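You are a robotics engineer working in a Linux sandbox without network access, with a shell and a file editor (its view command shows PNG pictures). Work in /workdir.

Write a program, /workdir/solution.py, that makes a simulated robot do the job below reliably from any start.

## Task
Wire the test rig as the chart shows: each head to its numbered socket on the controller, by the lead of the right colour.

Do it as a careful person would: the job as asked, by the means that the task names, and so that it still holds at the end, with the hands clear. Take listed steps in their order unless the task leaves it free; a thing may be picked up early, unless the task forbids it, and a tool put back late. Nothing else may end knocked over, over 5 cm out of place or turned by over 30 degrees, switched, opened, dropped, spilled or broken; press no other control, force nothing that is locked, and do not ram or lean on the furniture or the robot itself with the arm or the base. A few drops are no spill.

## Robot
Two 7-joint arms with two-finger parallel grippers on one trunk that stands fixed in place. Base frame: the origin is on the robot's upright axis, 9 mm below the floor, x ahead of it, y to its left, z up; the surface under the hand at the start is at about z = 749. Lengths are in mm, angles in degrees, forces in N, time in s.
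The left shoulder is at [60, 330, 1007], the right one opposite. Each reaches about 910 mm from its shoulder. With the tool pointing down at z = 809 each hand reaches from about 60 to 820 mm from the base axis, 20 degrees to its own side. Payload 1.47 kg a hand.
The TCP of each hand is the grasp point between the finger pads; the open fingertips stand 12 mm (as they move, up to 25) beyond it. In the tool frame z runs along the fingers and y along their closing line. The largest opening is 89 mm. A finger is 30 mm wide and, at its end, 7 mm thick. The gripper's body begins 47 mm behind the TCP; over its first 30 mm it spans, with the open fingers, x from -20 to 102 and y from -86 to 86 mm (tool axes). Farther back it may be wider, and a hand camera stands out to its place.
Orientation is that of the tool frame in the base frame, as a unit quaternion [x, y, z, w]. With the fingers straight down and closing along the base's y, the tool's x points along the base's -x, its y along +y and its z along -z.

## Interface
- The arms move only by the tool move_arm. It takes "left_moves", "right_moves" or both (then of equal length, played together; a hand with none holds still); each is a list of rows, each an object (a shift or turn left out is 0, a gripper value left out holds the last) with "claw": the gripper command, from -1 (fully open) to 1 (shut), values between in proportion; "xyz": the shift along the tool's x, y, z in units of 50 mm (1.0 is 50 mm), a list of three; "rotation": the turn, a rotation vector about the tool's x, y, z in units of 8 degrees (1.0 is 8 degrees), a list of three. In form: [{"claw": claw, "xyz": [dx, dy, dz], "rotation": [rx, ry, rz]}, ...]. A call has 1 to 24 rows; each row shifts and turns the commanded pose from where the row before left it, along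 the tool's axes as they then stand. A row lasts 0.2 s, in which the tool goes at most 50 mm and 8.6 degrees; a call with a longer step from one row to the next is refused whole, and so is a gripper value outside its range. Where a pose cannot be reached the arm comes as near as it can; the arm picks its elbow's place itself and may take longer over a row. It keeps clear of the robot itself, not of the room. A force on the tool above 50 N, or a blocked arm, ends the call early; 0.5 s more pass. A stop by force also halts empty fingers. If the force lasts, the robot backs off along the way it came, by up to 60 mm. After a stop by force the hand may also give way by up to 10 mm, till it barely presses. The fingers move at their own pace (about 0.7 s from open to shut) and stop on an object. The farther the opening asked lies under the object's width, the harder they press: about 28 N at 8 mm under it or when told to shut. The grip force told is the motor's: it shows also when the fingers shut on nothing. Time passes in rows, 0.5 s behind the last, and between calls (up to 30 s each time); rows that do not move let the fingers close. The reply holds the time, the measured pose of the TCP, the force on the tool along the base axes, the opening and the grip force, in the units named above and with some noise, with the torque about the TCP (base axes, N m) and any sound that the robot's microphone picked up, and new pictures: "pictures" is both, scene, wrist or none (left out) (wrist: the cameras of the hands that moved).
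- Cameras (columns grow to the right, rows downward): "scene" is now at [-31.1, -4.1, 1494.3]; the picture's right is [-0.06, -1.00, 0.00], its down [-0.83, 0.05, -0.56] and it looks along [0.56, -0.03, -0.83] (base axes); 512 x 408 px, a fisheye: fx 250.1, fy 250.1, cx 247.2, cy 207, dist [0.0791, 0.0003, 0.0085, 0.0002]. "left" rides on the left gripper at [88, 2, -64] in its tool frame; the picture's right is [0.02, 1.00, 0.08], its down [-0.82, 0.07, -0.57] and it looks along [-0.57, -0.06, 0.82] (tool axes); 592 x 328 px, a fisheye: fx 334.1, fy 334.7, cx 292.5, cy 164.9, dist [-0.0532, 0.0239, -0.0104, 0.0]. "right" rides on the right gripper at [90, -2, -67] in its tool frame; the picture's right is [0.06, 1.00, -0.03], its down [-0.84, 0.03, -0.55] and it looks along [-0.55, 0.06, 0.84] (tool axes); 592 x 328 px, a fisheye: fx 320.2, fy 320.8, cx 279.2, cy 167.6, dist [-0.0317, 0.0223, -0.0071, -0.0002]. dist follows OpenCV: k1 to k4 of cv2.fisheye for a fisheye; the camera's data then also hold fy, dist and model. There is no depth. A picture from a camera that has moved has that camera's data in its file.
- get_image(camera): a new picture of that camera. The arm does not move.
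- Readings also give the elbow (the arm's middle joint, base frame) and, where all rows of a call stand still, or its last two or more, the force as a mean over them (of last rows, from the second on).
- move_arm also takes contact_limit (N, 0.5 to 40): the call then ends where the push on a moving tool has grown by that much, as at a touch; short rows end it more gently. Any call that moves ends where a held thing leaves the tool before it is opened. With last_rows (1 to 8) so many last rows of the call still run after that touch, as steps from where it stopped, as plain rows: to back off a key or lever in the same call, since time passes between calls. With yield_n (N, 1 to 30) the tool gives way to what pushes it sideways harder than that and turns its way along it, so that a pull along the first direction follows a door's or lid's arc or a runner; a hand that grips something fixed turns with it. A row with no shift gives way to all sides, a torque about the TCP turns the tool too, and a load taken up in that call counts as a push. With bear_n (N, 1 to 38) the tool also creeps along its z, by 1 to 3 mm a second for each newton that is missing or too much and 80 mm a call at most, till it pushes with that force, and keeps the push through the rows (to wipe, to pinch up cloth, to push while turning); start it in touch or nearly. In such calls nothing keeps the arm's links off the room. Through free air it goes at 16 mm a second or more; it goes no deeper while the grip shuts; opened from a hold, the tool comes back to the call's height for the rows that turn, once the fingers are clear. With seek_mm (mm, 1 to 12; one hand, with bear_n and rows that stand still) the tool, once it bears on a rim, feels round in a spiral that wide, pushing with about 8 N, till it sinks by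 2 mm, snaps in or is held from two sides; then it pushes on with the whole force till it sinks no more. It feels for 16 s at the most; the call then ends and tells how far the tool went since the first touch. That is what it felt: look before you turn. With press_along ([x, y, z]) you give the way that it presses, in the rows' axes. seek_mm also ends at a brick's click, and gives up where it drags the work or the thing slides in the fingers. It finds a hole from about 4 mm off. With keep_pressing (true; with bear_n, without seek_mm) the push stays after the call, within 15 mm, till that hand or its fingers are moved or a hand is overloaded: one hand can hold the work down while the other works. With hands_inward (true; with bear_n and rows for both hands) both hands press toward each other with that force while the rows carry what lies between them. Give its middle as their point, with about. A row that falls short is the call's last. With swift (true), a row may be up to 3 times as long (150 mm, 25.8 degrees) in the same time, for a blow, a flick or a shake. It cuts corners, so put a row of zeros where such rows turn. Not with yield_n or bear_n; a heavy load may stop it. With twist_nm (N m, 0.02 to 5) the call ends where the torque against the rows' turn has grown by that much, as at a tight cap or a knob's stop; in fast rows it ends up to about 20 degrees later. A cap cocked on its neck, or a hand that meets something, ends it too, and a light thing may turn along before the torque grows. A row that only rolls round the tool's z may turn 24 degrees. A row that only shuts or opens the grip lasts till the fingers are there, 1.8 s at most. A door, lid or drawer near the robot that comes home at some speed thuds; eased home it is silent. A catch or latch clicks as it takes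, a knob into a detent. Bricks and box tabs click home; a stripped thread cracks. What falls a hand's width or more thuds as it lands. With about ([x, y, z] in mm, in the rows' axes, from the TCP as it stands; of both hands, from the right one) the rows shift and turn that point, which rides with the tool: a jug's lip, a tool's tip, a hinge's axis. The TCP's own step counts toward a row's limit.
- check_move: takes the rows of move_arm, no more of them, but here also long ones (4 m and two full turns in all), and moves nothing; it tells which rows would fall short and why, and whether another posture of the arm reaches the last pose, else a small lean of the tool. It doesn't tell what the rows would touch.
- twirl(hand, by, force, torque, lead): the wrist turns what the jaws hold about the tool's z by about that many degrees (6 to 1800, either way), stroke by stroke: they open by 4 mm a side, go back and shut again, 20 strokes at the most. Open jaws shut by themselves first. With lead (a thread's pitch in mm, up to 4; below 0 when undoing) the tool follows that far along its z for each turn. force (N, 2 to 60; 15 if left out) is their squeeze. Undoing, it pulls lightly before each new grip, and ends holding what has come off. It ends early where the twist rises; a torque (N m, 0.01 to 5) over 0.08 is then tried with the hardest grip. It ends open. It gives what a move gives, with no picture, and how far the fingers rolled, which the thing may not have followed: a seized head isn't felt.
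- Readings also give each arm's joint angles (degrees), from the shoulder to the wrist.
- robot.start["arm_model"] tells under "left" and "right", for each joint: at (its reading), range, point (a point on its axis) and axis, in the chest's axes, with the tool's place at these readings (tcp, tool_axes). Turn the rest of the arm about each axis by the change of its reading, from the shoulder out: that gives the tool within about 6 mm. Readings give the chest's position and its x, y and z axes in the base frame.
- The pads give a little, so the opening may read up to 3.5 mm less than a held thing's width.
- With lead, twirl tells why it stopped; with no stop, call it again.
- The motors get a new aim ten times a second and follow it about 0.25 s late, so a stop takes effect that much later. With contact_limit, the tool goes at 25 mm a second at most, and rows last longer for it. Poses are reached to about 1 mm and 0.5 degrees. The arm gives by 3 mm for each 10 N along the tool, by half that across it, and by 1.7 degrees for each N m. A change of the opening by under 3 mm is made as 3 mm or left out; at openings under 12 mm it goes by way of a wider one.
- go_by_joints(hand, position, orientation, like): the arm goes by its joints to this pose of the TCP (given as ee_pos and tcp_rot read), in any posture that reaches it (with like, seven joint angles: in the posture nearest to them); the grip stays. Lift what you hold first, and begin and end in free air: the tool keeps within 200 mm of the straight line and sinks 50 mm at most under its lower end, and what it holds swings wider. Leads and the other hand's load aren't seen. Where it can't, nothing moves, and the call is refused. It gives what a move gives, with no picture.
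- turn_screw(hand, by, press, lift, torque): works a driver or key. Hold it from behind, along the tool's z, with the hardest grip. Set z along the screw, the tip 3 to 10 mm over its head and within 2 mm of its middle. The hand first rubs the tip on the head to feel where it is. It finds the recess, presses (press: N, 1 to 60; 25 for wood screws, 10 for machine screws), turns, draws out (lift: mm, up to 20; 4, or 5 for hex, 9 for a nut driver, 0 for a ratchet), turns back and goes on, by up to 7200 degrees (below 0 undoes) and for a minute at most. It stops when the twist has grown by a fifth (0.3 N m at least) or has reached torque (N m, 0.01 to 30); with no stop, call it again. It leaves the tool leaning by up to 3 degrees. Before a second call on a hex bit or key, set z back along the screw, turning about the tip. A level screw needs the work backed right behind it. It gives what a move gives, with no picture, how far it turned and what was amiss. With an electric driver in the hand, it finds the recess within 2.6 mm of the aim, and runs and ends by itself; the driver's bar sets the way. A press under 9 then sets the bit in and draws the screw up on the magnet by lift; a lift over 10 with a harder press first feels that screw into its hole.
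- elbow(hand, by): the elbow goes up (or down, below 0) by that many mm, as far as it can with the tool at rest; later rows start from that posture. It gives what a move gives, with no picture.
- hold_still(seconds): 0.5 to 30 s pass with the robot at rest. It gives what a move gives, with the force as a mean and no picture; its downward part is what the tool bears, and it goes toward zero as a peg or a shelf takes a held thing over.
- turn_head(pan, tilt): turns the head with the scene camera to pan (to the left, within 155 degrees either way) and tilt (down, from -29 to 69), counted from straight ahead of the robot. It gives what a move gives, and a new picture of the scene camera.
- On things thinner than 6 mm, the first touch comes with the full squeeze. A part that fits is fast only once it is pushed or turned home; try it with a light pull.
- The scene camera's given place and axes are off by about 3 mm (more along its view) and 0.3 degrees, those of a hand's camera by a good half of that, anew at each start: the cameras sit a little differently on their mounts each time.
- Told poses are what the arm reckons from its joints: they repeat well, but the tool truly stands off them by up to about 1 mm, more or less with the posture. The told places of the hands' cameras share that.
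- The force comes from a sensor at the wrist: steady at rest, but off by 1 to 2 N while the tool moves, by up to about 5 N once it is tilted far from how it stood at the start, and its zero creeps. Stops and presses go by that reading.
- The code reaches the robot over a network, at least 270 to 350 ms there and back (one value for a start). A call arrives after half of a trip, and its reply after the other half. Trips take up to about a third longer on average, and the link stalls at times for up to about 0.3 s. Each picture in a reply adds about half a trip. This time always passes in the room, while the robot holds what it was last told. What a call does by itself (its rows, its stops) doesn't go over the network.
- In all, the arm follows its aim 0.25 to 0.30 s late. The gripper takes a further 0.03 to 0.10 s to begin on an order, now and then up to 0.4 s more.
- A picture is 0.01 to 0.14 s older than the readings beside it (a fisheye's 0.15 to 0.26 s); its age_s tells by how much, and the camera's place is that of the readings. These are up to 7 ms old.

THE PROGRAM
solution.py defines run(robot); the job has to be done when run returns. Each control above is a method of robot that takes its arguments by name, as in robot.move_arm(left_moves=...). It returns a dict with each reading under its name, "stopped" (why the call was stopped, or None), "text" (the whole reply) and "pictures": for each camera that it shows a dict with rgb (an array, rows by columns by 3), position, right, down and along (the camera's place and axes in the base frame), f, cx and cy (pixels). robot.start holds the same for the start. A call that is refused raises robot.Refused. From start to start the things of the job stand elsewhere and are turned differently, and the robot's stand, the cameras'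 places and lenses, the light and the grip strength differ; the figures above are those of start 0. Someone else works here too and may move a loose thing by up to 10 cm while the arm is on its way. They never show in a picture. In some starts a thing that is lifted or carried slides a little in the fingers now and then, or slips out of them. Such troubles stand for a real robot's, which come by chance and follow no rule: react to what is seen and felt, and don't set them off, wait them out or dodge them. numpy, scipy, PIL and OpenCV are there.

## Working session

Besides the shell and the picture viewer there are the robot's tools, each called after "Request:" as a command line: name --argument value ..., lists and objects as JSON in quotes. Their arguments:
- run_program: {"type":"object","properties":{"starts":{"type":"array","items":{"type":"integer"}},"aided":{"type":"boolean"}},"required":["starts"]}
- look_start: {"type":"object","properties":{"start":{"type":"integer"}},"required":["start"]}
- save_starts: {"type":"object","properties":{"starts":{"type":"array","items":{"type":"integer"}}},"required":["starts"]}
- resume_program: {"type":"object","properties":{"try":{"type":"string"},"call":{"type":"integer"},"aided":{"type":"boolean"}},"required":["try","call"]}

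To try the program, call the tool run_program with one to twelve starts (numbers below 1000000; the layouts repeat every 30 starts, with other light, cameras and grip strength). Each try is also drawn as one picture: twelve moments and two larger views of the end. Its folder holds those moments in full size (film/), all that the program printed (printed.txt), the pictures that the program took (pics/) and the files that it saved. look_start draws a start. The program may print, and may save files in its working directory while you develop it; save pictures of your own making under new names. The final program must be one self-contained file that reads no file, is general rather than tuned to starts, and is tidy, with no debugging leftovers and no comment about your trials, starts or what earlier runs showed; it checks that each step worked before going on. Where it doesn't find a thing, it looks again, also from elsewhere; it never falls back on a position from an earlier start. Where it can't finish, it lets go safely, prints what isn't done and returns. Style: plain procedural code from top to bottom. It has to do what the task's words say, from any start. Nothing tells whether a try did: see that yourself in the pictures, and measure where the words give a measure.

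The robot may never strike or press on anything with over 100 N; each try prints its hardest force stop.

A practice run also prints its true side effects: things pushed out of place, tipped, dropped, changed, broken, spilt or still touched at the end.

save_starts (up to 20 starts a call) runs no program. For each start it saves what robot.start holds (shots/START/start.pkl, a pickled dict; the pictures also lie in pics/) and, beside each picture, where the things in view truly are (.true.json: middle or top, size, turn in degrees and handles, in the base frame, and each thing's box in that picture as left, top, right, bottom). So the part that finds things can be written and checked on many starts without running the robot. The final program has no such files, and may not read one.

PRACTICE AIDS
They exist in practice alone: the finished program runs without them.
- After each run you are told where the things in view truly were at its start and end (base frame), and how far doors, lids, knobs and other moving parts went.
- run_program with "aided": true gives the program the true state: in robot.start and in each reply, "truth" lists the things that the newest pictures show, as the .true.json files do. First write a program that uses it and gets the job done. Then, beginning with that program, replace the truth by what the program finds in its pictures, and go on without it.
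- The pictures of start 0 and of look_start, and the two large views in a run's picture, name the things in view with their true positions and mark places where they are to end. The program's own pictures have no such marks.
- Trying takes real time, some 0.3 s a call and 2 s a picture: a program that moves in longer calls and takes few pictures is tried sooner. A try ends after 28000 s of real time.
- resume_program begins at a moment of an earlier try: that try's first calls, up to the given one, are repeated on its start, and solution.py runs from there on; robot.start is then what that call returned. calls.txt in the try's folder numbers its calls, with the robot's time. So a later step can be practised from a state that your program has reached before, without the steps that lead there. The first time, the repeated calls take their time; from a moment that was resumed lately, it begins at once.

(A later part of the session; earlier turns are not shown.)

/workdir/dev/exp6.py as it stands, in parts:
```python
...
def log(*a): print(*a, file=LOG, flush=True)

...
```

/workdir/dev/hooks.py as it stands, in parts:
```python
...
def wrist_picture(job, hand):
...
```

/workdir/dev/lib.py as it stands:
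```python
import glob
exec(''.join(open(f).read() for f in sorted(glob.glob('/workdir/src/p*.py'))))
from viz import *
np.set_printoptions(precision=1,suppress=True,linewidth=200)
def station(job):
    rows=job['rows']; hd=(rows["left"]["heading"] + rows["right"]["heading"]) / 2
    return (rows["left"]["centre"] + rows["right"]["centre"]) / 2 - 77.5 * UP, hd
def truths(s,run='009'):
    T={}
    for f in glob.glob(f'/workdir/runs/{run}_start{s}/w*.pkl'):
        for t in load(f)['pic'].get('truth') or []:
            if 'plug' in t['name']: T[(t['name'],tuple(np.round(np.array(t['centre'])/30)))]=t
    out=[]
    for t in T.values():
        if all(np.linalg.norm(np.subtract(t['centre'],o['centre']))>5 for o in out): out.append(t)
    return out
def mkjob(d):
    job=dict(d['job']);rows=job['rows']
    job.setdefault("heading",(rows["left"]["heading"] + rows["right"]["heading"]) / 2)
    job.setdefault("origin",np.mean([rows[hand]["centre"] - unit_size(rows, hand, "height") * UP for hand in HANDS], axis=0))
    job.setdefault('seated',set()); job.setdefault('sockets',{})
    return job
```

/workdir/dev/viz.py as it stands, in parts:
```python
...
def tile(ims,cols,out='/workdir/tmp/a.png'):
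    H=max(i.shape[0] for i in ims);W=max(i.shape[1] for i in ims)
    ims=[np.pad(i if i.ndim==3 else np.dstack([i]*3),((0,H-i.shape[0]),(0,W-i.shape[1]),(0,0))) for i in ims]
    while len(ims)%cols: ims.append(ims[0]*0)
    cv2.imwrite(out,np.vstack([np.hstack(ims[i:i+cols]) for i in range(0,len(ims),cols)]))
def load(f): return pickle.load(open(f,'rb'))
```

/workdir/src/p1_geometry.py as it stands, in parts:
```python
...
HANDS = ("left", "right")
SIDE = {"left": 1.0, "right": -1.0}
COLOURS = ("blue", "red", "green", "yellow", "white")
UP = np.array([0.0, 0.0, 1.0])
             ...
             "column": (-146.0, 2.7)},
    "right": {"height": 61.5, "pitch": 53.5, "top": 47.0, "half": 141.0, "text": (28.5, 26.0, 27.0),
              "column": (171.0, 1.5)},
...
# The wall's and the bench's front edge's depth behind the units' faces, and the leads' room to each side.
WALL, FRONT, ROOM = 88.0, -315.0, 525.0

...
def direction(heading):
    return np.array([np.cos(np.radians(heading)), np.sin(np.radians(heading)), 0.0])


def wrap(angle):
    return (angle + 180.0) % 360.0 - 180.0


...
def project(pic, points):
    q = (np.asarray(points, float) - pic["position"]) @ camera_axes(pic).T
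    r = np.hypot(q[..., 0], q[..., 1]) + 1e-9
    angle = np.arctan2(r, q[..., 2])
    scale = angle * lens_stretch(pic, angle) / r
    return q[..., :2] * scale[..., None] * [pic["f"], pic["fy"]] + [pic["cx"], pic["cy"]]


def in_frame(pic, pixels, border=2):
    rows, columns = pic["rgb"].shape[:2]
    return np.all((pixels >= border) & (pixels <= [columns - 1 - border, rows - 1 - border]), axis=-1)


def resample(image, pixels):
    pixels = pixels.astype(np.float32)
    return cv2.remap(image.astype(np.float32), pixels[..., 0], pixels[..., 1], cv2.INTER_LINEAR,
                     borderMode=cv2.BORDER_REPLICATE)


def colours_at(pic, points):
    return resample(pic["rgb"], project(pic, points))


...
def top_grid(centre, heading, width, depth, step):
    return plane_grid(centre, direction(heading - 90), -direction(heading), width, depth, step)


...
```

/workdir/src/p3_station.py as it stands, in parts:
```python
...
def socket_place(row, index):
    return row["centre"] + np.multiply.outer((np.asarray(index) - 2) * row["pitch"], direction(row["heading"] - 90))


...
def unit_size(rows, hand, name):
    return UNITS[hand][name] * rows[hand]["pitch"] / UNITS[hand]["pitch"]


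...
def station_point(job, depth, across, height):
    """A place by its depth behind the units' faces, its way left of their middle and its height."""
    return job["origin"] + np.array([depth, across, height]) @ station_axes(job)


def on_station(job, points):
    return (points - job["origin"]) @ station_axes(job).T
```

```bash
cd /workdir && sed -i '/job.setdefault("dbg"/d' src/p4_chart.py && sed -i 's/"text": (28.5, 26.0, 27.0)/"text": (28.5, 18.0, 24.0)/' src/p1_geometry.py && cat > src/p5_room.py <<'E'
# ---------------------------------------------------------------- what is in the way

def fixed_boxes(job):
    """The wall and the units, as low and high corners in the station's terms."""
    boxes = [([WALL - 3, -2000, -50], [WALL + 300, 2000, 480])]
    for hand in HANDS:
        depth, across, height = on_station(job, job["rows"][hand]["centre"])
        half, top = (unit_size(job["rows"], hand, name) for name in ("half", "top"))
        boxes.append(([depth - 1, across - half, -50], [WALL, across + half, height + top]))
        boxes.append(([depth - 1, across - 158, -50], [WALL, across + 158, 5]))
    return boxes


def seated_boxes(job):
    places = [on_station(job, socket_of(job, end)) for end in job["seated"]]
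    return [(place + [-42, -7, -7], place + [0, 7, 7]) for place in places]


def socket_of(job, end):
    """An end of a lead is named by the hand that serves it and by its colour."""
    return socket_place(job["rows"][end[0]], job["sockets"][end])


def clearance(job, points, boxes):
    local = on_station(job, points)
    return np.min([np.linalg.norm(local - np.clip(local, low, high), axis=-1) for low, high in boxes], axis=0)


def hand_outline(opening):
    """Points on the fingers, linkage, body, wrist and camera, in the tool's frame."""
    tip = opening / 2
    slices = [(25, -15, 15, tip + 7), (8, -15, 15, tip + 13), (-8, -15, 15, tip + 15), (-22, -15, 15, tip + 28),
              (-36, -15, 15, 52), (-48, -20, 37, 62), (-62, -20, 37, 62), (-77, -37, 37, 56),
              (-110, -40, 40, 56), (-150, -58, 58, 58), (-270, -58, 58, 58), (-48, 68, 112, 20), (-100, 68, 112, 20)]
    return np.array([(x, y, z) for z, back, front, half in slices
                     for x in np.linspace(back, front, 4) for y in np.linspace(-half, half, 8)])


def hand_room(job, place, axes, opening):
    """The least gap between a hand at this pose, or on its way down to it, and all that is fixed."""
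    points = place + hand_outline(opening) @ axes.T + np.arange(0, 100, 12)[:, None, None] * UP
    return clearance(job, points, fixed_boxes(job) + seated_boxes(job)).min()


def bench_grid(job, height, step):
    return top_grid(station_point(job, (WALL + FRONT) / 2, 0, height), job["heading"], 2 * ROOM + 80, WALL - FRONT, step)


def in_sight(job, pic, points):
    """Which points lie in the picture, hidden neither by a unit nor by the camera's own hand."""
    place, axes = pic["tool"]
    camera, rays = (pic["position"] - place) @ axes, (points - pic["position"]) @ axes
    seen = in_frame(pic, project(pic, points), 3)
    for x in (17.0, -17.0):
        crossing = camera + rays * (x - camera[0]) / np.minimum(rays[..., :1], -1e-6)
        seen &= (crossing[..., 2] > 27) | (np.abs(crossing[..., 1]) > pic["opening"] / 2 + 11 + (27 - crossing[..., 2]) * 0.8)
    rise = pic["position"] - points
    for height in (0, 6, 40, 80, 105, 130):
        seen &= clearance(job, points + rise * height / np.maximum(rise[..., 2:], 130), fixed_boxes(job)) > 1.5
    return seen


E
cat > src/p6_leads.py <<'E'
# ---------------------------------------------------------------- seeing the leads

# Points on a plug as (along its axis from the middle, radius, degrees round from the camera's side).
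PLUG_POINTS = {
    "barrel": [(s, 6.8, a) for s in (-13.5, -9, -3, 3, 8) for a in (-48, 0, 48)],
    "boot": [(s, 3.5, a) for s in (-22.5, -20, -17.5) for a in (-35, 0, 35)],
    "cable": [(s, 2.5, 0) for s in (-27, -30)],
    "beside": [(s, r, a) for s, r in ((-18, 7), (-12, 9), (-3, 9), (6, 9), (19, 5.5)) for a in (-90, 90)],
    "collar": [(12, 5.5, a) for a in (-48, 0, 48)],
}


def ramp(values, low, high):
    return np.clip((values - low) / (high - low), 0, 1)


def lead_picture(job, hand):
    """A hand's picture, with maps of how much each pixel looks like each lead colour, or black."""
    pic = wrist_picture(job, hand)
    grid = bench_grid(job, 0, 6.0)
    seen = in_sight(job, pic, grid)
    if seen.sum() > 100:
        job["bench colour"][hand] = np.log(np.median(colours_at(pic, grid)[seen], axis=0) + 8)
    bench = job["bench colour"][hand]
    logs = np.log(ndimage.gaussian_filter(pic["rgb"].astype(np.float32), (0.6, 0.6, 0)) + 8)
    r, g, b = np.moveaxis(logs, 2, 0)
    most, least = logs.max(axis=2), logs.min(axis=2)
    pic["maps"] = {"blue": ramp((logs - bench) @ [-0.5, -0.5, 1.0], 0.09, 0.24),
                   "red": ramp(r - np.maximum(g, b), 0.35, 0.75),
                   "green": ramp(g - np.maximum(r, b), 0.12, 0.42),
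                   "yellow": ramp(np.minimum(r, g) - b - np.abs(r - g), 0.1, 0.5),
                   "white": ramp(least - bench[1], 0.1, 0.5) * ramp(most - least, 0.5, 0.3),
                   "black": ramp(most - bench.max(), -0.3, -0.9)}
    return pic


def plug_axis(plug):
    """A plug is x, y, z of its middle, and the heading and the rise of its pin."""
    heading, rise = np.radians(plug[..., 3]), np.radians(plug[..., 4])
    return np.stack([np.cos(heading) * np.cos(rise), np.sin(heading) * np.cos(rise), np.sin(rise)], axis=-1)


def plug_match(pic, colour, plugs):
    """From 0 to 1: how well the picture bears out each of these plugs."""
    centres, axes = plugs[:, None, :3], plug_axis(plugs)[:, None]
    sides = np.cross(axes, pic["position"] - centres)
    sides /= np.linalg.norm(sides, axis=2, keepdims=True)
    share = {}
    for part, spots in PLUG_POINTS.items():
        along, radius, angle = np.array(spots, float).T[..., None]
        outward = np.cos(np.radians(angle)) * np.cross(sides, axes) + np.sin(np.radians(angle)) * sides
        pixels = project(pic, centres + along * axes + radius * outward)
        share[part] = resample(pic["maps"]["black" if part == "boot" else colour], pixels).mean(axis=1)
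    return (share["barrel"] ** 2 * (0.15 + 0.85 * share["boot"]) * (0.8 + 0.2 * share["cable"])
            * (1 - 0.9 * share["beside"]) * (1 - (0.1 if colour == "white" else 0.4) * share["collar"]))


def fit_plug(pics, colour, plug, reach):
    """The plug near a first guess that the pictures bear out best, and how well they do."""
    offsets = np.random.default_rng(0).uniform(-1, 1, (600, 5))
    offsets[0] = 0
    for shrink in 0.65 ** np.arange(7):
        plugs = plug + offsets * reach * shrink
        matches = np.prod([plug_match(pic, colour, plugs) for pic in pics], axis=0) ** (1 / len(pics))
        plug = plugs[np.argsort(matches)[-6:]].mean(axis=0)
    return plug, matches.max()


def find_plugs(job, pic, colours=COLOURS):
    """The plugs that show in a picture as (match, colour, plug), as if they lay on the bench."""
    grid = bench_grid(job, 7.0, 1.5)
    pixels = project(pic, grid)
    found = []
    for colour in colours:
        thick = ndimage.gaussian_filter(resample(pic["maps"][colour], pixels), 3.0)
        spots = grid[(thick > 0.42) & (thick == ndimage.maximum_filter(thick, 7)) & (thick < 0.995)]
        for spot in spots[in_sight(job, pic, spots)]:
            plugs = np.array([[*(spot + shift * direction(heading)), heading, 0]
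                              for heading in range(0, 360, 10) for shift in (-3, 0, 3, 6, 9)])
            matches = plug_match(pic, colour, plugs)
            if matches.max() > 0.12:
                plug, match = fit_plug([pic], colour, plugs[np.argmax(matches)], [4, 4, 0, 15, 0])
                if match > 0.1 and in_sight(job, pic, plug[:3] + np.outer([-22, -3], plug_axis(plug))).all():
                    found.append((match, colour, plug))
    found.sort(key=lambda item: -item[0])
    return [item for i, item in enumerate(found)
            if all(item[1] != other[1] or np.linalg.norm((item[2] - other[2])[:3]) > 30 for other in found[:i])]


E
cat > dev/tdet.py <<'E'
import sys,time; sys.path.insert(0,'dev')
from lib import *
from multiprocessing import Pool
def one(f):
    s=int(f.split('start')[1].split('/')[0]);T=truths(s)
    d=load(f);job=mkjob(d);job['bench colour']={}
    lead_picture.__globals__['wrist_picture']=lambda j,h:d['pic']
    t0=time.time();pic=lead_picture(job,d['hand']);F=find_plugs(job,pic);dt=time.time()-t0
    out=[];used=set()
    for t in T:
        c=np.array(t['centre']);col=t['name'].split()[0]
        m=[i for i,x in enumerate(F) if x[1]==col and np.linalg.norm(x[2][:3]-c)<14]
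        used|=set(m)
        if np.linalg.norm((c-pic['position'])[:2])>380: continue
        if m:
            x=F[m[0]];e=x[2][:3]-c
            out.append(('T',f,col,x[0],e@direction(x[2][3]),e@direction(x[2][3]+90),(x[2][3]-t['yaw'])%180-90,wrap(x[2][3])*SIDE[d['hand']]))
        elif in_sight(job,pic,c[None])[0]: out.append(('M',f,col,on_station(job,c)))
    out+=[('F',f,x[1],round(x[0],2),on_station(job,x[2][:3])) for i,x in enumerate(F) if i not in used]
    return out+[('dt',dt)]
R=sum(Pool(8).map(one,sorted(glob.glob('runs/009_start*/w*_over?.pkl')+glob.glob('runs/009_start*/w*_close.pkl'))),[])
print('time',np.mean([r[1] for r in R if r[0]=='dt']))
for tag in ('overA','overB','close'):
  for col in COLOURS:
    a=np.array([r[3:] for r in R if r[0]=='T' and tag in r[1] and r[2]==col])
    print(tag,col,len(a),'score',np.percentile(a[:,0]*100,[0,10,50]),'along',np.percentile(a[:,1],[0,50,100]),'lat',np.abs(a[:,2]).max().round(1),'yaw',np.percentile(np.abs(a[:,3]),[50,100]))
for r in R:
    if r[0]=='M' or r[0]=='F' and r[3]>.17: print(*r)
print(sorted(int(r[7]) for r in R if r[0]=='T' and 'overA' in r[1]))
E
python dev/tdet.py
```

```text
time 1.268932615007673
overA blue 16 score [29.6 31.6 45.9] along [-1.3  0.2  1.7] lat 7.3 yaw [ 4.2 70.6]
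overA red 20 score [41.8 46.2 65.8] along [-2.4  0.4  2.5] lat 2.7 yaw [0.9 1.8]
overA green 14 score [28.7 33.9 74.4] along [-5.1 -0.7  0.8] lat 2.7 yaw [1.2 2.9]
overA yellow 20 score [39.6 59.3 71.2] along [-5.3  0.1  2.6] lat 2.2 yaw [0.9 2.5]
overA white 17 score [44.8 48.5 61.8] along [-3.   0.6  3.3] lat 3.3 yaw [ 1.4 18.4]
overB blue 17 score [46.1 52.6 59.1] along [-4.  -1.2  1.1] lat 4.0 yaw [ 3.2 68.3]
overB red 19 score [41.6 50.4 76.1] along [-4.7 -0.3  1.1] lat 2.1 yaw [0.6 3.2]
overB green 19 score [31.2 44.4 85.2] along [-3.2 -1.9  0.9] lat 3.3 yaw [ 0.9 12.9]
overB yellow 19 score [57.6 60.9 80.2] along [-2.7 -0.3  2.2] lat 2.0 yaw [1.  5.7]
overB white 17 score [44.9 56.3 69.5] along [-3.3 -0.2  2. ] lat 2.1 yaw [ 0.5 19.6]
close blue 15 score [55.  69.5 83. ] along [-2.  -0.4  0.9] lat 1.4 yaw [ 1.3 71.6]
close red 15 score [53.6 62.  87.1] along [-2.1 -0.   1.6] lat 1.9 yaw [0.8 4.6]
close green 7 score [63.8 71.3 96.7] along [-3.7 -0.5  1.3] lat 1.7 yaw [2.1 4.4]
close yellow 8 score [20.8 64.7 89.3] along [-1.4 -0.2  3.9] lat 1.1 yaw [ 1.3 19.5]
close white 7 score [65.1 71.7 87.9] along [-1.5 -0.1  2.9] lat 2.0 yaw [0.8 4.2]
M runs/009_start0/w011_left_overA.pkl blue [-11.2 191.2   8. ]
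F runs/009_start0/w011_left_overA.pkl blue 0.5 [ 22.6 -39.1   7. ]
F runs/009_start0/w011_left_overA.pkl blue 0.33 [-18.2 151.3   7. ]
F runs/009_start0/w012_right_overA.pkl blue 0.34 [  -3.4 -155.8    7. ]
F runs/009_start0/w012_right_overA.pkl blue 0.34 [  -5.6 -277.7    7. ]
F runs/009_start0/w012_right_overA.pkl blue 0.33 [  -2.5 -102.6    7. ]
F runs/009_start0/w012_right_overA.pkl green 0.32 [ -22.7 -317.5    7. ]
F runs/009_start0/w012_right_overA.pkl blue 0.32 [ -4.4 -67.8   7. ]
F runs/009_start0/w012_right_overA.pkl yellow 0.28 [ -26.1 -300.6    7. ]
F runs/009_start0/w012_right_overA.pkl blue 0.25 [-26.9 155.8   7. ]
M runs/009_start0/w013_left_overB.pkl blue [-11.2 191.2   8. ]
F runs/009_start0/w013_left_overB.pkl blue 0.34 [-16.3 152.3   7. ]
F runs/009_start0/w014_right_overB.pkl yellow 0.28 [ -22.8 -297.8    7. ]
F runs/009_start0/w014_right_overB.pkl blue 0.25 [  -5.1 -272.5    7. ]
F runs/009_start0/w014_right_overB.pkl blue 0.24 [  -4.1 -231.8    7. ]
F runs/009_start0/w014_right_overB.pkl blue 0.21 [  -3.6 -322.1    7. ]
F runs/009_start0/w014_right_overB.pkl yellow 0.2 [ -34.4 -170.5    7. ]
F runs/009_start0/w014_right_overB.pkl yellow 0.19 [ -25.5 -237.5    7. ]
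F runs/009_start0/w015_right_close.pkl blue 0.34 [-142.1 -389.9    7. ]
F runs/009_start1/w011_left_overA.pkl blue 0.48 [ 22.5 -38.2   7. ]
F runs/009_start1/w011_left_overA.pkl blue 0.32 [ -27.1 -225.6    7. ]
F runs/009_start1/w011_left_overA.pkl blue 0.32 [-38.2 226.4   7. ]
F runs/009_start1/w011_left_overA.pkl blue 0.3 [ -26.7 -146.9    7. ]
F runs/009_start1/w011_left_overA.pkl blue 0.25 [  -1.1 -169.6    7. ]
F runs/009_start1/w011_left_overA.pkl blue 0.23 [ -29.1 -380.3    7. ]
F runs/009_start1/w011_left_overA.pkl blue 0.22 [ -2.4 -88.7   7. ]
F runs/009_start1/w011_left_overA.pkl blue 0.21 [ -11.9 -292.6    7. ]
F runs/009_start1/w012_right_overA.pkl blue 0.52 [ 79.  -18.2   7. ]
F runs/009_start1/w012_right_overA.pkl blue 0.31 [-32.2 223.4   7. ]
F runs/009_start1/w012_right_overA.pkl blue 0.28 [ -22.1 -127.4    7. ]
F runs/009_start1/w012_right_overA.pkl blue 0.22 [ -22.7 -269.8    7. ]
F runs/009_start1/w013_left_overB.pkl blue 0.3 [-33.3 226.    7. ]
F runs/009_start1/w014_right_overB.pkl blue 0.36 [ -22.8 -117.5    7. ]
F runs/009_start1/w014_right_overB.pkl blue 0.29 [ -18.2 -352.3    7. ]
F runs/009_start1/w014_right_overB.pkl blue 0.21 [ -25.2 -290.4    7. ]
F runs/009_start1/w015_left_close.pkl yellow 0.23 [-222.2  315.4    7. ]
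F runs/009_start2/w011_left_overA.pkl blue 0.53 [ 17.8 -31.1   7. ]
F runs/009_start2/w011_left_overA.pkl blue 0.3 [-118.3  163.5    7. ]
M runs/009_start2/w012_right_overA.pkl green [ -27.6 -409.2    7.1]
F runs/009_start2/w012_right_overA.pkl blue 0.32 [-122.  162.    7.]
F runs/009_start2/w012_right_overA.pkl blue 0.28 [-221.1 -353.3    7. ]
F runs/009_start2/w013_left_overB.pkl blue 0.3 [-120.5  162.9    7. ]
F runs/009_start2/w014_right_overB.pkl blue 0.44 [ 21.5 -28.9   7. ]
F runs/009_start2/w014_right_overB.pkl blue 0.33 [ 72.9 -10.9   7. ]
F runs/009_start2/w014_right_overB.pkl blue 0.28 [-220.6 -352.2    7. ]
M runs/009_start2/w015_left_close.pkl white [-141.9  297.1    7.1]
F runs/009_start2/w015_left_close.pkl blue 0.3 [-121.   162.8    7. ]
F runs/009_start2/w016_right_close.pkl blue 0.32 [-221.3 -353.2    7. ]
F runs/009_start3/w011_left_overA.pkl blue 0.53 [ 50.2 -34.    7. ]
F runs/009_start3/w011_left_overA.pkl blue 0.42 [  -5.8 -178.7    7. ]
F runs/009_start3/w011_left_overA.pkl blue 0.29 [ -5.5 -94.3   7. ]
F runs/009_start3/w011_left_overA.pkl blue 0.19 [-53.8 -65.6   7. ]
F runs/009_start3/w012_right_overA.pkl blue 0.2 [-45.3  29.    7. ]
F runs/009_start3/w012_right_overA.pkl blue 0.19 [ -32.3 -368.3    7. ]
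F runs/009_start3/w012_right_overA.pkl blue 0.19 [-64.3 -14.    7. ]
F runs/009_start3/w013_left_overB.pkl blue 0.22 [-26.2  61.2   7. ]
F runs/009_start3/w014_right_overB.pkl blue 0.25 [ -20.5 -141.8    7. ]
F runs/009_start3/w015_left_close.pkl white 0.3 [-314.3 -162.6    7. ]
F runs/009_start3/w015_left_close.pkl white 0.3 [-316.1 -197.     7. ]
F runs/009_start4/w011_left_overA.pkl blue 0.52 [ 23.3 -39.6   7. ]
F runs/009_start4/w011_left_overA.pkl blue 0.27 [-116.9  202.5    7. ]
F runs/009_start4/w012_right_overA.pkl white 0.21 [-315.8 -418.2    7. ]
F runs/009_start4/w012_right_overA.pkl white 0.18 [-314.3 -450.7    7. ]
F runs/009_start4/w013_left_overB.pkl blue 0.29 [-117.4  201.9    7. ]
F runs/009_start4/w014_right_overB.pkl blue 0.33 [ -36.7 -328.2    7. ]
F runs/009_start4/w014_right_overB.pkl green 0.22 [  -7.  -216.4    7. ]
F runs/009_start4/w015_left_close.pkl blue 0.32 [-118.6  202.8    7. ]
F runs/009_start4/w016_right_close.pkl blue 0.33 [ -35.1 -329.9    7. ]
F runs/009_start5/w017_left_overA.pkl blue 0.47 [ 19.1 -41.8   7. ]
F runs/009_start5/w017_left_overA.pkl blue 0.21 [-106.2 -279.9    7. ]
F runs/009_start5/w018_right_overA.pkl blue 0.39 [  -8.8 -252.1    7. ]
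F runs/009_start5/w018_right_overA.pkl blue 0.34 [68.   9.1  7. ]
F runs/009_start5/w018_right_overA.pkl blue 0.27 [-105.8 -284.     7. ]
F runs/009_start5/w018_right_overA.pkl blue 0.24 [-161.4  277.1    7. ]
F runs/009_start5/w020_right_overB.pkl blue 0.51 [ 21.3 -39.5   7. ]
F runs/009_start5/w020_right_overB.pkl blue 0.39 [  -7.4 -250.9    7. ]
F runs/009_start5/w020_right_overB.pkl blue 0.38 [71.4 12.5  7. ]
F runs/009_start5/w020_right_overB.pkl blue 0.29 [ -8.1 -93.3   7. ]
F runs/009_start5/w020_right_overB.pkl blue 0.29 [-108.9 -279.9    7. ]
F runs/009_start5/w020_right_overB.pkl blue 0.22 [ -7.7 -61.1   7. ]
M runs/009_start5/w021_left_close.pkl yellow [-211.3  226.6    6.7]
F runs/009_start5/w022_right_close.pkl blue 0.28 [-108.  -280.6    7. ]
F runs/009_start5/w022_right_close.pkl red 0.26 [-313.8 -203.2    7. ]
M runs/009_start6/w011_left_overA.pkl white [-11.5 433.1   7.3]
F runs/009_start6/w011_left_overA.pkl blue 0.73 [ 22.3 -39.7   7. ]
F runs/009_start6/w012_right_overA.pkl blue 0.34 [  -3.9 -220.9    7. ]
F runs/009_start6/w012_right_overA.pkl blue 0.29 [ -99.7 -304.4    7. ]
F runs/009_start6/w012_right_overA.pkl blue 0.26 [-136.7  223.1    7. ]
F runs/009_start6/w014_right_overB.pkl blue 0.28 [ -98.3 -303.4    7. ]
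F runs/009_start6/w014_right_overB.pkl blue 0.27 [ 24.4 -37.1   7. ]
F runs/009_start6/w014_right_overB.pkl blue 0.23 [74.   0.2  7. ]
F runs/009_start6/w014_right_overB.pkl white 0.21 [-319.8 -351.9    7. ]
M runs/009_start6/w016_right_close.pkl green [ -56.  -263.9    7.3]
F runs/009_start6/w016_right_close.pkl blue 0.29 [ -92.6 -305.6    7. ]
F runs/009_start7/w011_left_overA.pkl blue 0.55 [ 17.3 -32.7   7. ]
F runs/009_start7/w011_left_overA.pkl blue 0.21 [-120.8  163.2    7. ]
F runs/009_start7/w012_right_overA.pkl blue 0.45 [68.2 16.1  7. ]
F runs/009_start7/w012_right_overA.pkl blue 0.24 [ -71.3 -416.2    7. ]
F runs/009_start7/w012_right_overA.pkl blue 0.21 [ -82.7 -333.1    7. ]
F runs/009_start7/w013_left_overB.pkl blue 0.28 [-115.4  162.5    7. ]
F runs/009_start7/w014_right_overB.pkl blue 0.48 [ 21.5 -33.4   7. ]
F runs/009_start7/w015_left_close.pkl blue 0.32 [-115.1  162.9    7. ]
F runs/009_start7/w016_right_close.pkl blue 0.44 [  66.2 -344.4    7. ]
F runs/009_start7/w016_right_close.pkl blue 0.25 [ -70.8 -415.9    7. ]
F runs/009_start7/w016_right_close.pkl yellow 0.24 [-232.6 -533.6    7. ]
F runs/009_start7/w016_right_close.pkl yellow 0.22 [-234.  -563.8    7. ]
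F runs/009_start8/w011_left_overA.pkl blue 0.43 [ 44.9 -44.4   7. ]
F runs/009_start8/w011_left_overA.pkl blue 0.2 [ -86.5 -109.5    7. ]
F runs/009_start8/w012_right_overA.pkl blue 0.44 [45.1 33.7  7. ]
F runs/009_start8/w012_right_overA.pkl blue 0.37 [-110.4  122.3    7. ]
F runs/009_start8/w012_right_overA.pkl blue 0.27 [66.7 -1.3  7. ]
F runs/009_start8/w012_right_overA.pkl blue 0.26 [ -88.7 -117.2    7. ]
F runs/009_start8/w012_right_overA.pkl blue 0.23 [ -4.5 -99.8   7. ]
F runs/009_start8/w012_right_overA.pkl blue 0.19 [ -41.  -284.4    7. ]
F runs/009_start8/w013_left_overB.pkl blue 0.26 [-110.8  121.5    7. ]
F runs/009_start8/w014_right_overB.pkl blue 0.37 [ 22.5 -39.9   7. ]
F runs/009_start8/w014_right_overB.pkl blue 0.2 [-89.6 -71.9   7. ]
F runs/009_start8/w014_right_overB.pkl blue 0.18 [ -26.7 -280.4    7. ]
F runs/009_start8/w015_left_close.pkl blue 0.35 [-111.2  121.4    7. ]
F runs/009_start9/w011_left_overA.pkl blue 0.45 [ 41.4 -46.    7. ]
F runs/009_start9/w011_left_overA.pkl blue 0.41 [65.  -1.8  7. ]
F runs/009_start9/w011_left_overA.pkl blue 0.34 [  5.7 -45.2   7. ]
F runs/009_start9/w012_right_overA.pkl blue 0.31 [-108.1  247.5    7. ]
F runs/009_start9/w012_right_overA.pkl blue 0.25 [-159.  -302.1    7. ]
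F runs/009_start9/w014_right_overB.pkl blue 0.35 [ 69.4 -15.    7. ]
F runs/009_start9/w014_right_overB.pkl blue 0.33 [ -11.2 -237.1    7. ]
F runs/009_start9/w014_right_overB.pkl blue 0.24 [-156.1 -302.3    7. ]
F runs/009_start9/w014_right_overB.pkl blue 0.22 [-22.1 -94.9   7. ]
F runs/009_start9/w015_left_close.pkl blue 0.26 [-104.5  255.1    7. ]
F runs/009_start9/w016_right_close.pkl blue 0.28 [-156.1 -301.     7. ]
[22, 23, 27, 31, 42, 43, 48, 52, 59, 60, 60, 61, 62, 64, 65, 66, 67, 68, 70, 70, 70, 72, 74, 78, 79, 80, 80, 80, 80, 81, 82, 82, 82, 82, 82, 83, 84, 84, 84, 85, 85, 86, 87, 87, 89, 91, 91, 91, 93, 93, 95, 95, 96, 96, 97, 98, 99, 99, 99, 100, 101, 103, 105, 106, 106, 108, 108, 109, 109, 111, 111, 113, 122, 123, 129, 129, 133, 134, 136, 138, 142, 142, 147, 147, 147, 149, 156]
```

```bash
cd /workdir && python - <<'E'
s=open('src/p6_leads.py').read()
s=s.replace('''    pic["maps"] = {"blue": ramp((logs - bench) @ [-0.5, -0.5, 1.0], 0.09, 0.24),''','''    pic["maps"] = {"blue": ramp(np.exp(logs - bench) @ [-0.5, -0.5, 1.0], 0.14, 0.36),''')
s=s.replace('''ramp(most - bench.max(), -0.3, -0.9)}''','''ramp(most - bench.max(), -0.5, -1.2)}''')
s=s.replace("if match > 0.1 and in_sight(job, pic, plug[:3] + np.outer([-22, -3], plug_axis(plug))).all():","if match > 0.1 and in_sight(job, pic, plug[:3] + np.outer([-20, -3], plug_axis(plug))).all():")
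s=s.replace("[:3]) > 30 for other","[:3]) > 45 for other")
s=s.replace('''(1 - 0.9 * share["beside"])''','''(1 - share["beside"]) ** 1.5''')
open('src/p6_leads.py','w').write(s)
s=open('src/p1_geometry.py').read()
open('src/p1_geometry.py','w').write(s.replace("88.0, -315.0, 525.0","88.0, -305.0, 515.0"))
s=open('dev/tdet.py').read()
s=s[:s.index('for r in R:\n    if')]+'''
F=sorted([r for r in R if r[0]=='F'],key=lambda r:-r[3])
for r in F[:12]: print(*r)
print(len(F),sum(r[0]=='M' for r in R))
'''
open('dev/tdet.py','w').write(s)
E
python dev/tdet.py
```

```text
time 0.8866843240601676
overA blue 16 score [17.2 21.3 41. ] along [-2.2  0.2  3.6] lat 4.7 yaw [ 2.6 69.1]
overA red 20 score [34.3 36.3 55.6] along [-2.1  0.3  3.3] lat 2.7 yaw [0.8 2.2]
overA green 14 score [24.2 31.3 56.3] along [-4.8 -0.1  2.9] lat 2.8 yaw [1.3 2.8]
overA yellow 20 score [33.2 47.7 60.8] along [-5.3  0.1  2.7] lat 2.3 yaw [0.8 2. ]
overA white 18 score [36.4 39.  50.4] along [-3.1  1.2  3.5] lat 3.4 yaw [ 1.4 16. ]
overB blue 18 score [39.7 45.2 56.3] along [-3.6  0.1  2.1] lat 2.0 yaw [ 2.3 69.9]
overB red 19 score [35.6 39.7 64.8] along [-4.7 -0.2  2.4] lat 2.2 yaw [0.7 2.8]
overB green 19 score [29.3 42.1 80.3] along [-2.8 -1.5  0.9] lat 3.3 yaw [ 1.1 12.7]
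overB yellow 19 score [50.6 54.  68.6] along [-3.3 -0.4  2.1] lat 1.8 yaw [1.  5.5]
overB white 17 score [43.  48.2 59. ] along [-3.2 -0.1  1.9] lat 2.2 yaw [ 0.5 19.8]
close blue 15 score [63.  64.  79.2] along [-1.8 -0.1  2.8] lat 1.3 yaw [ 0.6 66.2]
close red 15 score [47.8 56.2 81.4] along [-2.1 -0.1  1.6] lat 1.9 yaw [1.1 4. ]
close green 7 score [63.3 67.  93.8] along [-3.7 -0.5  1.3] lat 1.7 yaw [2.2 4.2]
close yellow 7 score [78.1 78.2 91.2] along [-1.3 -0.3  1.2] lat 1.3 yaw [0.8 5.5]
close white 7 score [63.6 69.2 82.6] along [-1.4  0.4  3. ] lat 2.0 yaw [1.4 4.1]
F runs/009_start0/w012_right_overA.pkl green 0.29 [ -22.7 -317.8    7. ]
F runs/009_start5/w022_right_close.pkl red 0.18 [-306.8 -154.8    7. ]
2 6
```

```bash
cd /workdir && cat >> dev/lib.py <<'E'
def asleads(d):
    job=mkjob(d);job['bench colour']=dict(d['job'].get('bench colour',{}))
    lead_picture.__globals__['wrist_picture']=lambda j,h:d['pic']
    return job,lead_picture(job,d['hand'])
def drawn(pic,F,z=1):
    im=cv2.resize((255*(pic['rgb'][...,::-1]/255.)**.7).astype(np.uint8),None,fx=z,fy=z,interpolation=cv2.INTER_CUBIC)
    for m,c,p in F:
        a,b=((project(pic,p[:3]+np.outer([-24,24],plug_axis(p)))+.5)*z).astype(int)
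        cv2.line(im,tuple(a),tuple(b),(255,0,255),1);cv2.circle(im,tuple(b),3,(255,0,255),1);cv2.putText(im,'%s%d'%(c[0],m*100),tuple(b+5),0,.4,(0,255,255))
    return im
E
python -c "
import sys,time; sys.path.insert(0,'dev')
from lib import *
ims=[]
for f in sorted(glob.glob('runs/009_start*/w*_overB.pkl')):
    s=int(f.split('start')[1].split('/')[0]);T=truths(s)
    job,pic=asleads(load(f));F=find_plugs(job,pic)
    for x in F:
        t=min(T,key=lambda t:np.linalg.norm(t['centre']-x[2][:3]))
        e=(x[2][3]-t['yaw'])%180-90
        if abs(e)>7 or x[0]<.36:
            im=np.pad(drawn(pic,[x],4),((120,120),(120,120),(0,0)));u,v=(project(pic,x[2][:3])*4).astype(int)
            ims.append(im[v:v+240,u:u+240]);print(s,x[1],round(e),t['tilt'],end=' | ')
tile(ims,5)
"
```

```text
3 blue -37 88 | 5 red -1 90 | 8 blue 70 87 | 8 green -13 88 | 8 white 20 86 | 9 green -3 90 | 
```

View /workdir/tmp/a.png

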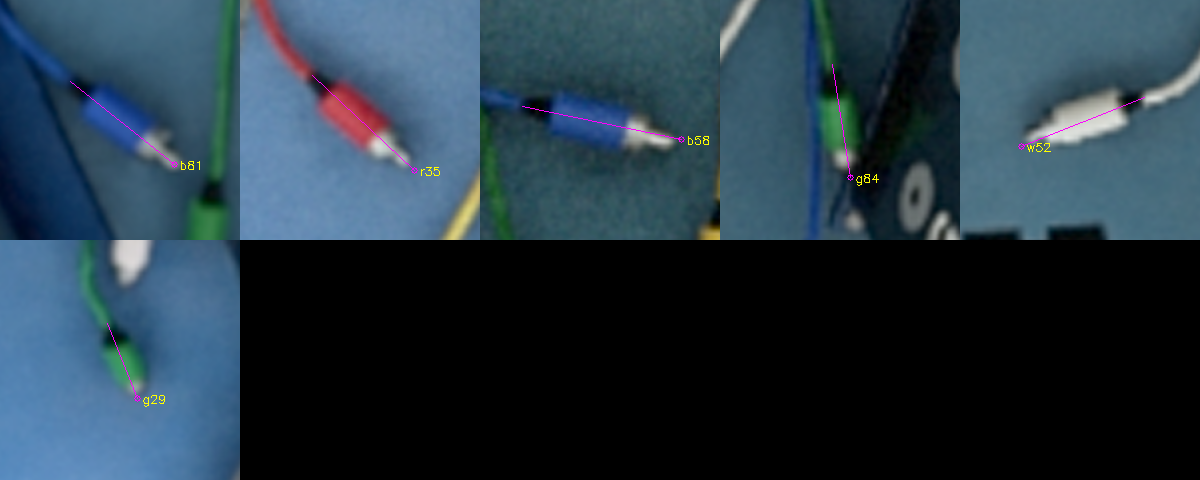

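```bash
cd /workdir
python -c "
import sys,time; sys.path.insert(0,'dev')
from lib import *
ims=[]
for k in (1,3):
  d=load(f'runs/007_start18/s{k}.pkl')
  for h in ('right','left'): ims.append(drawn(d['pictures'][h],[]))
tile(ims,2)
"
```

```text
(no output)
```

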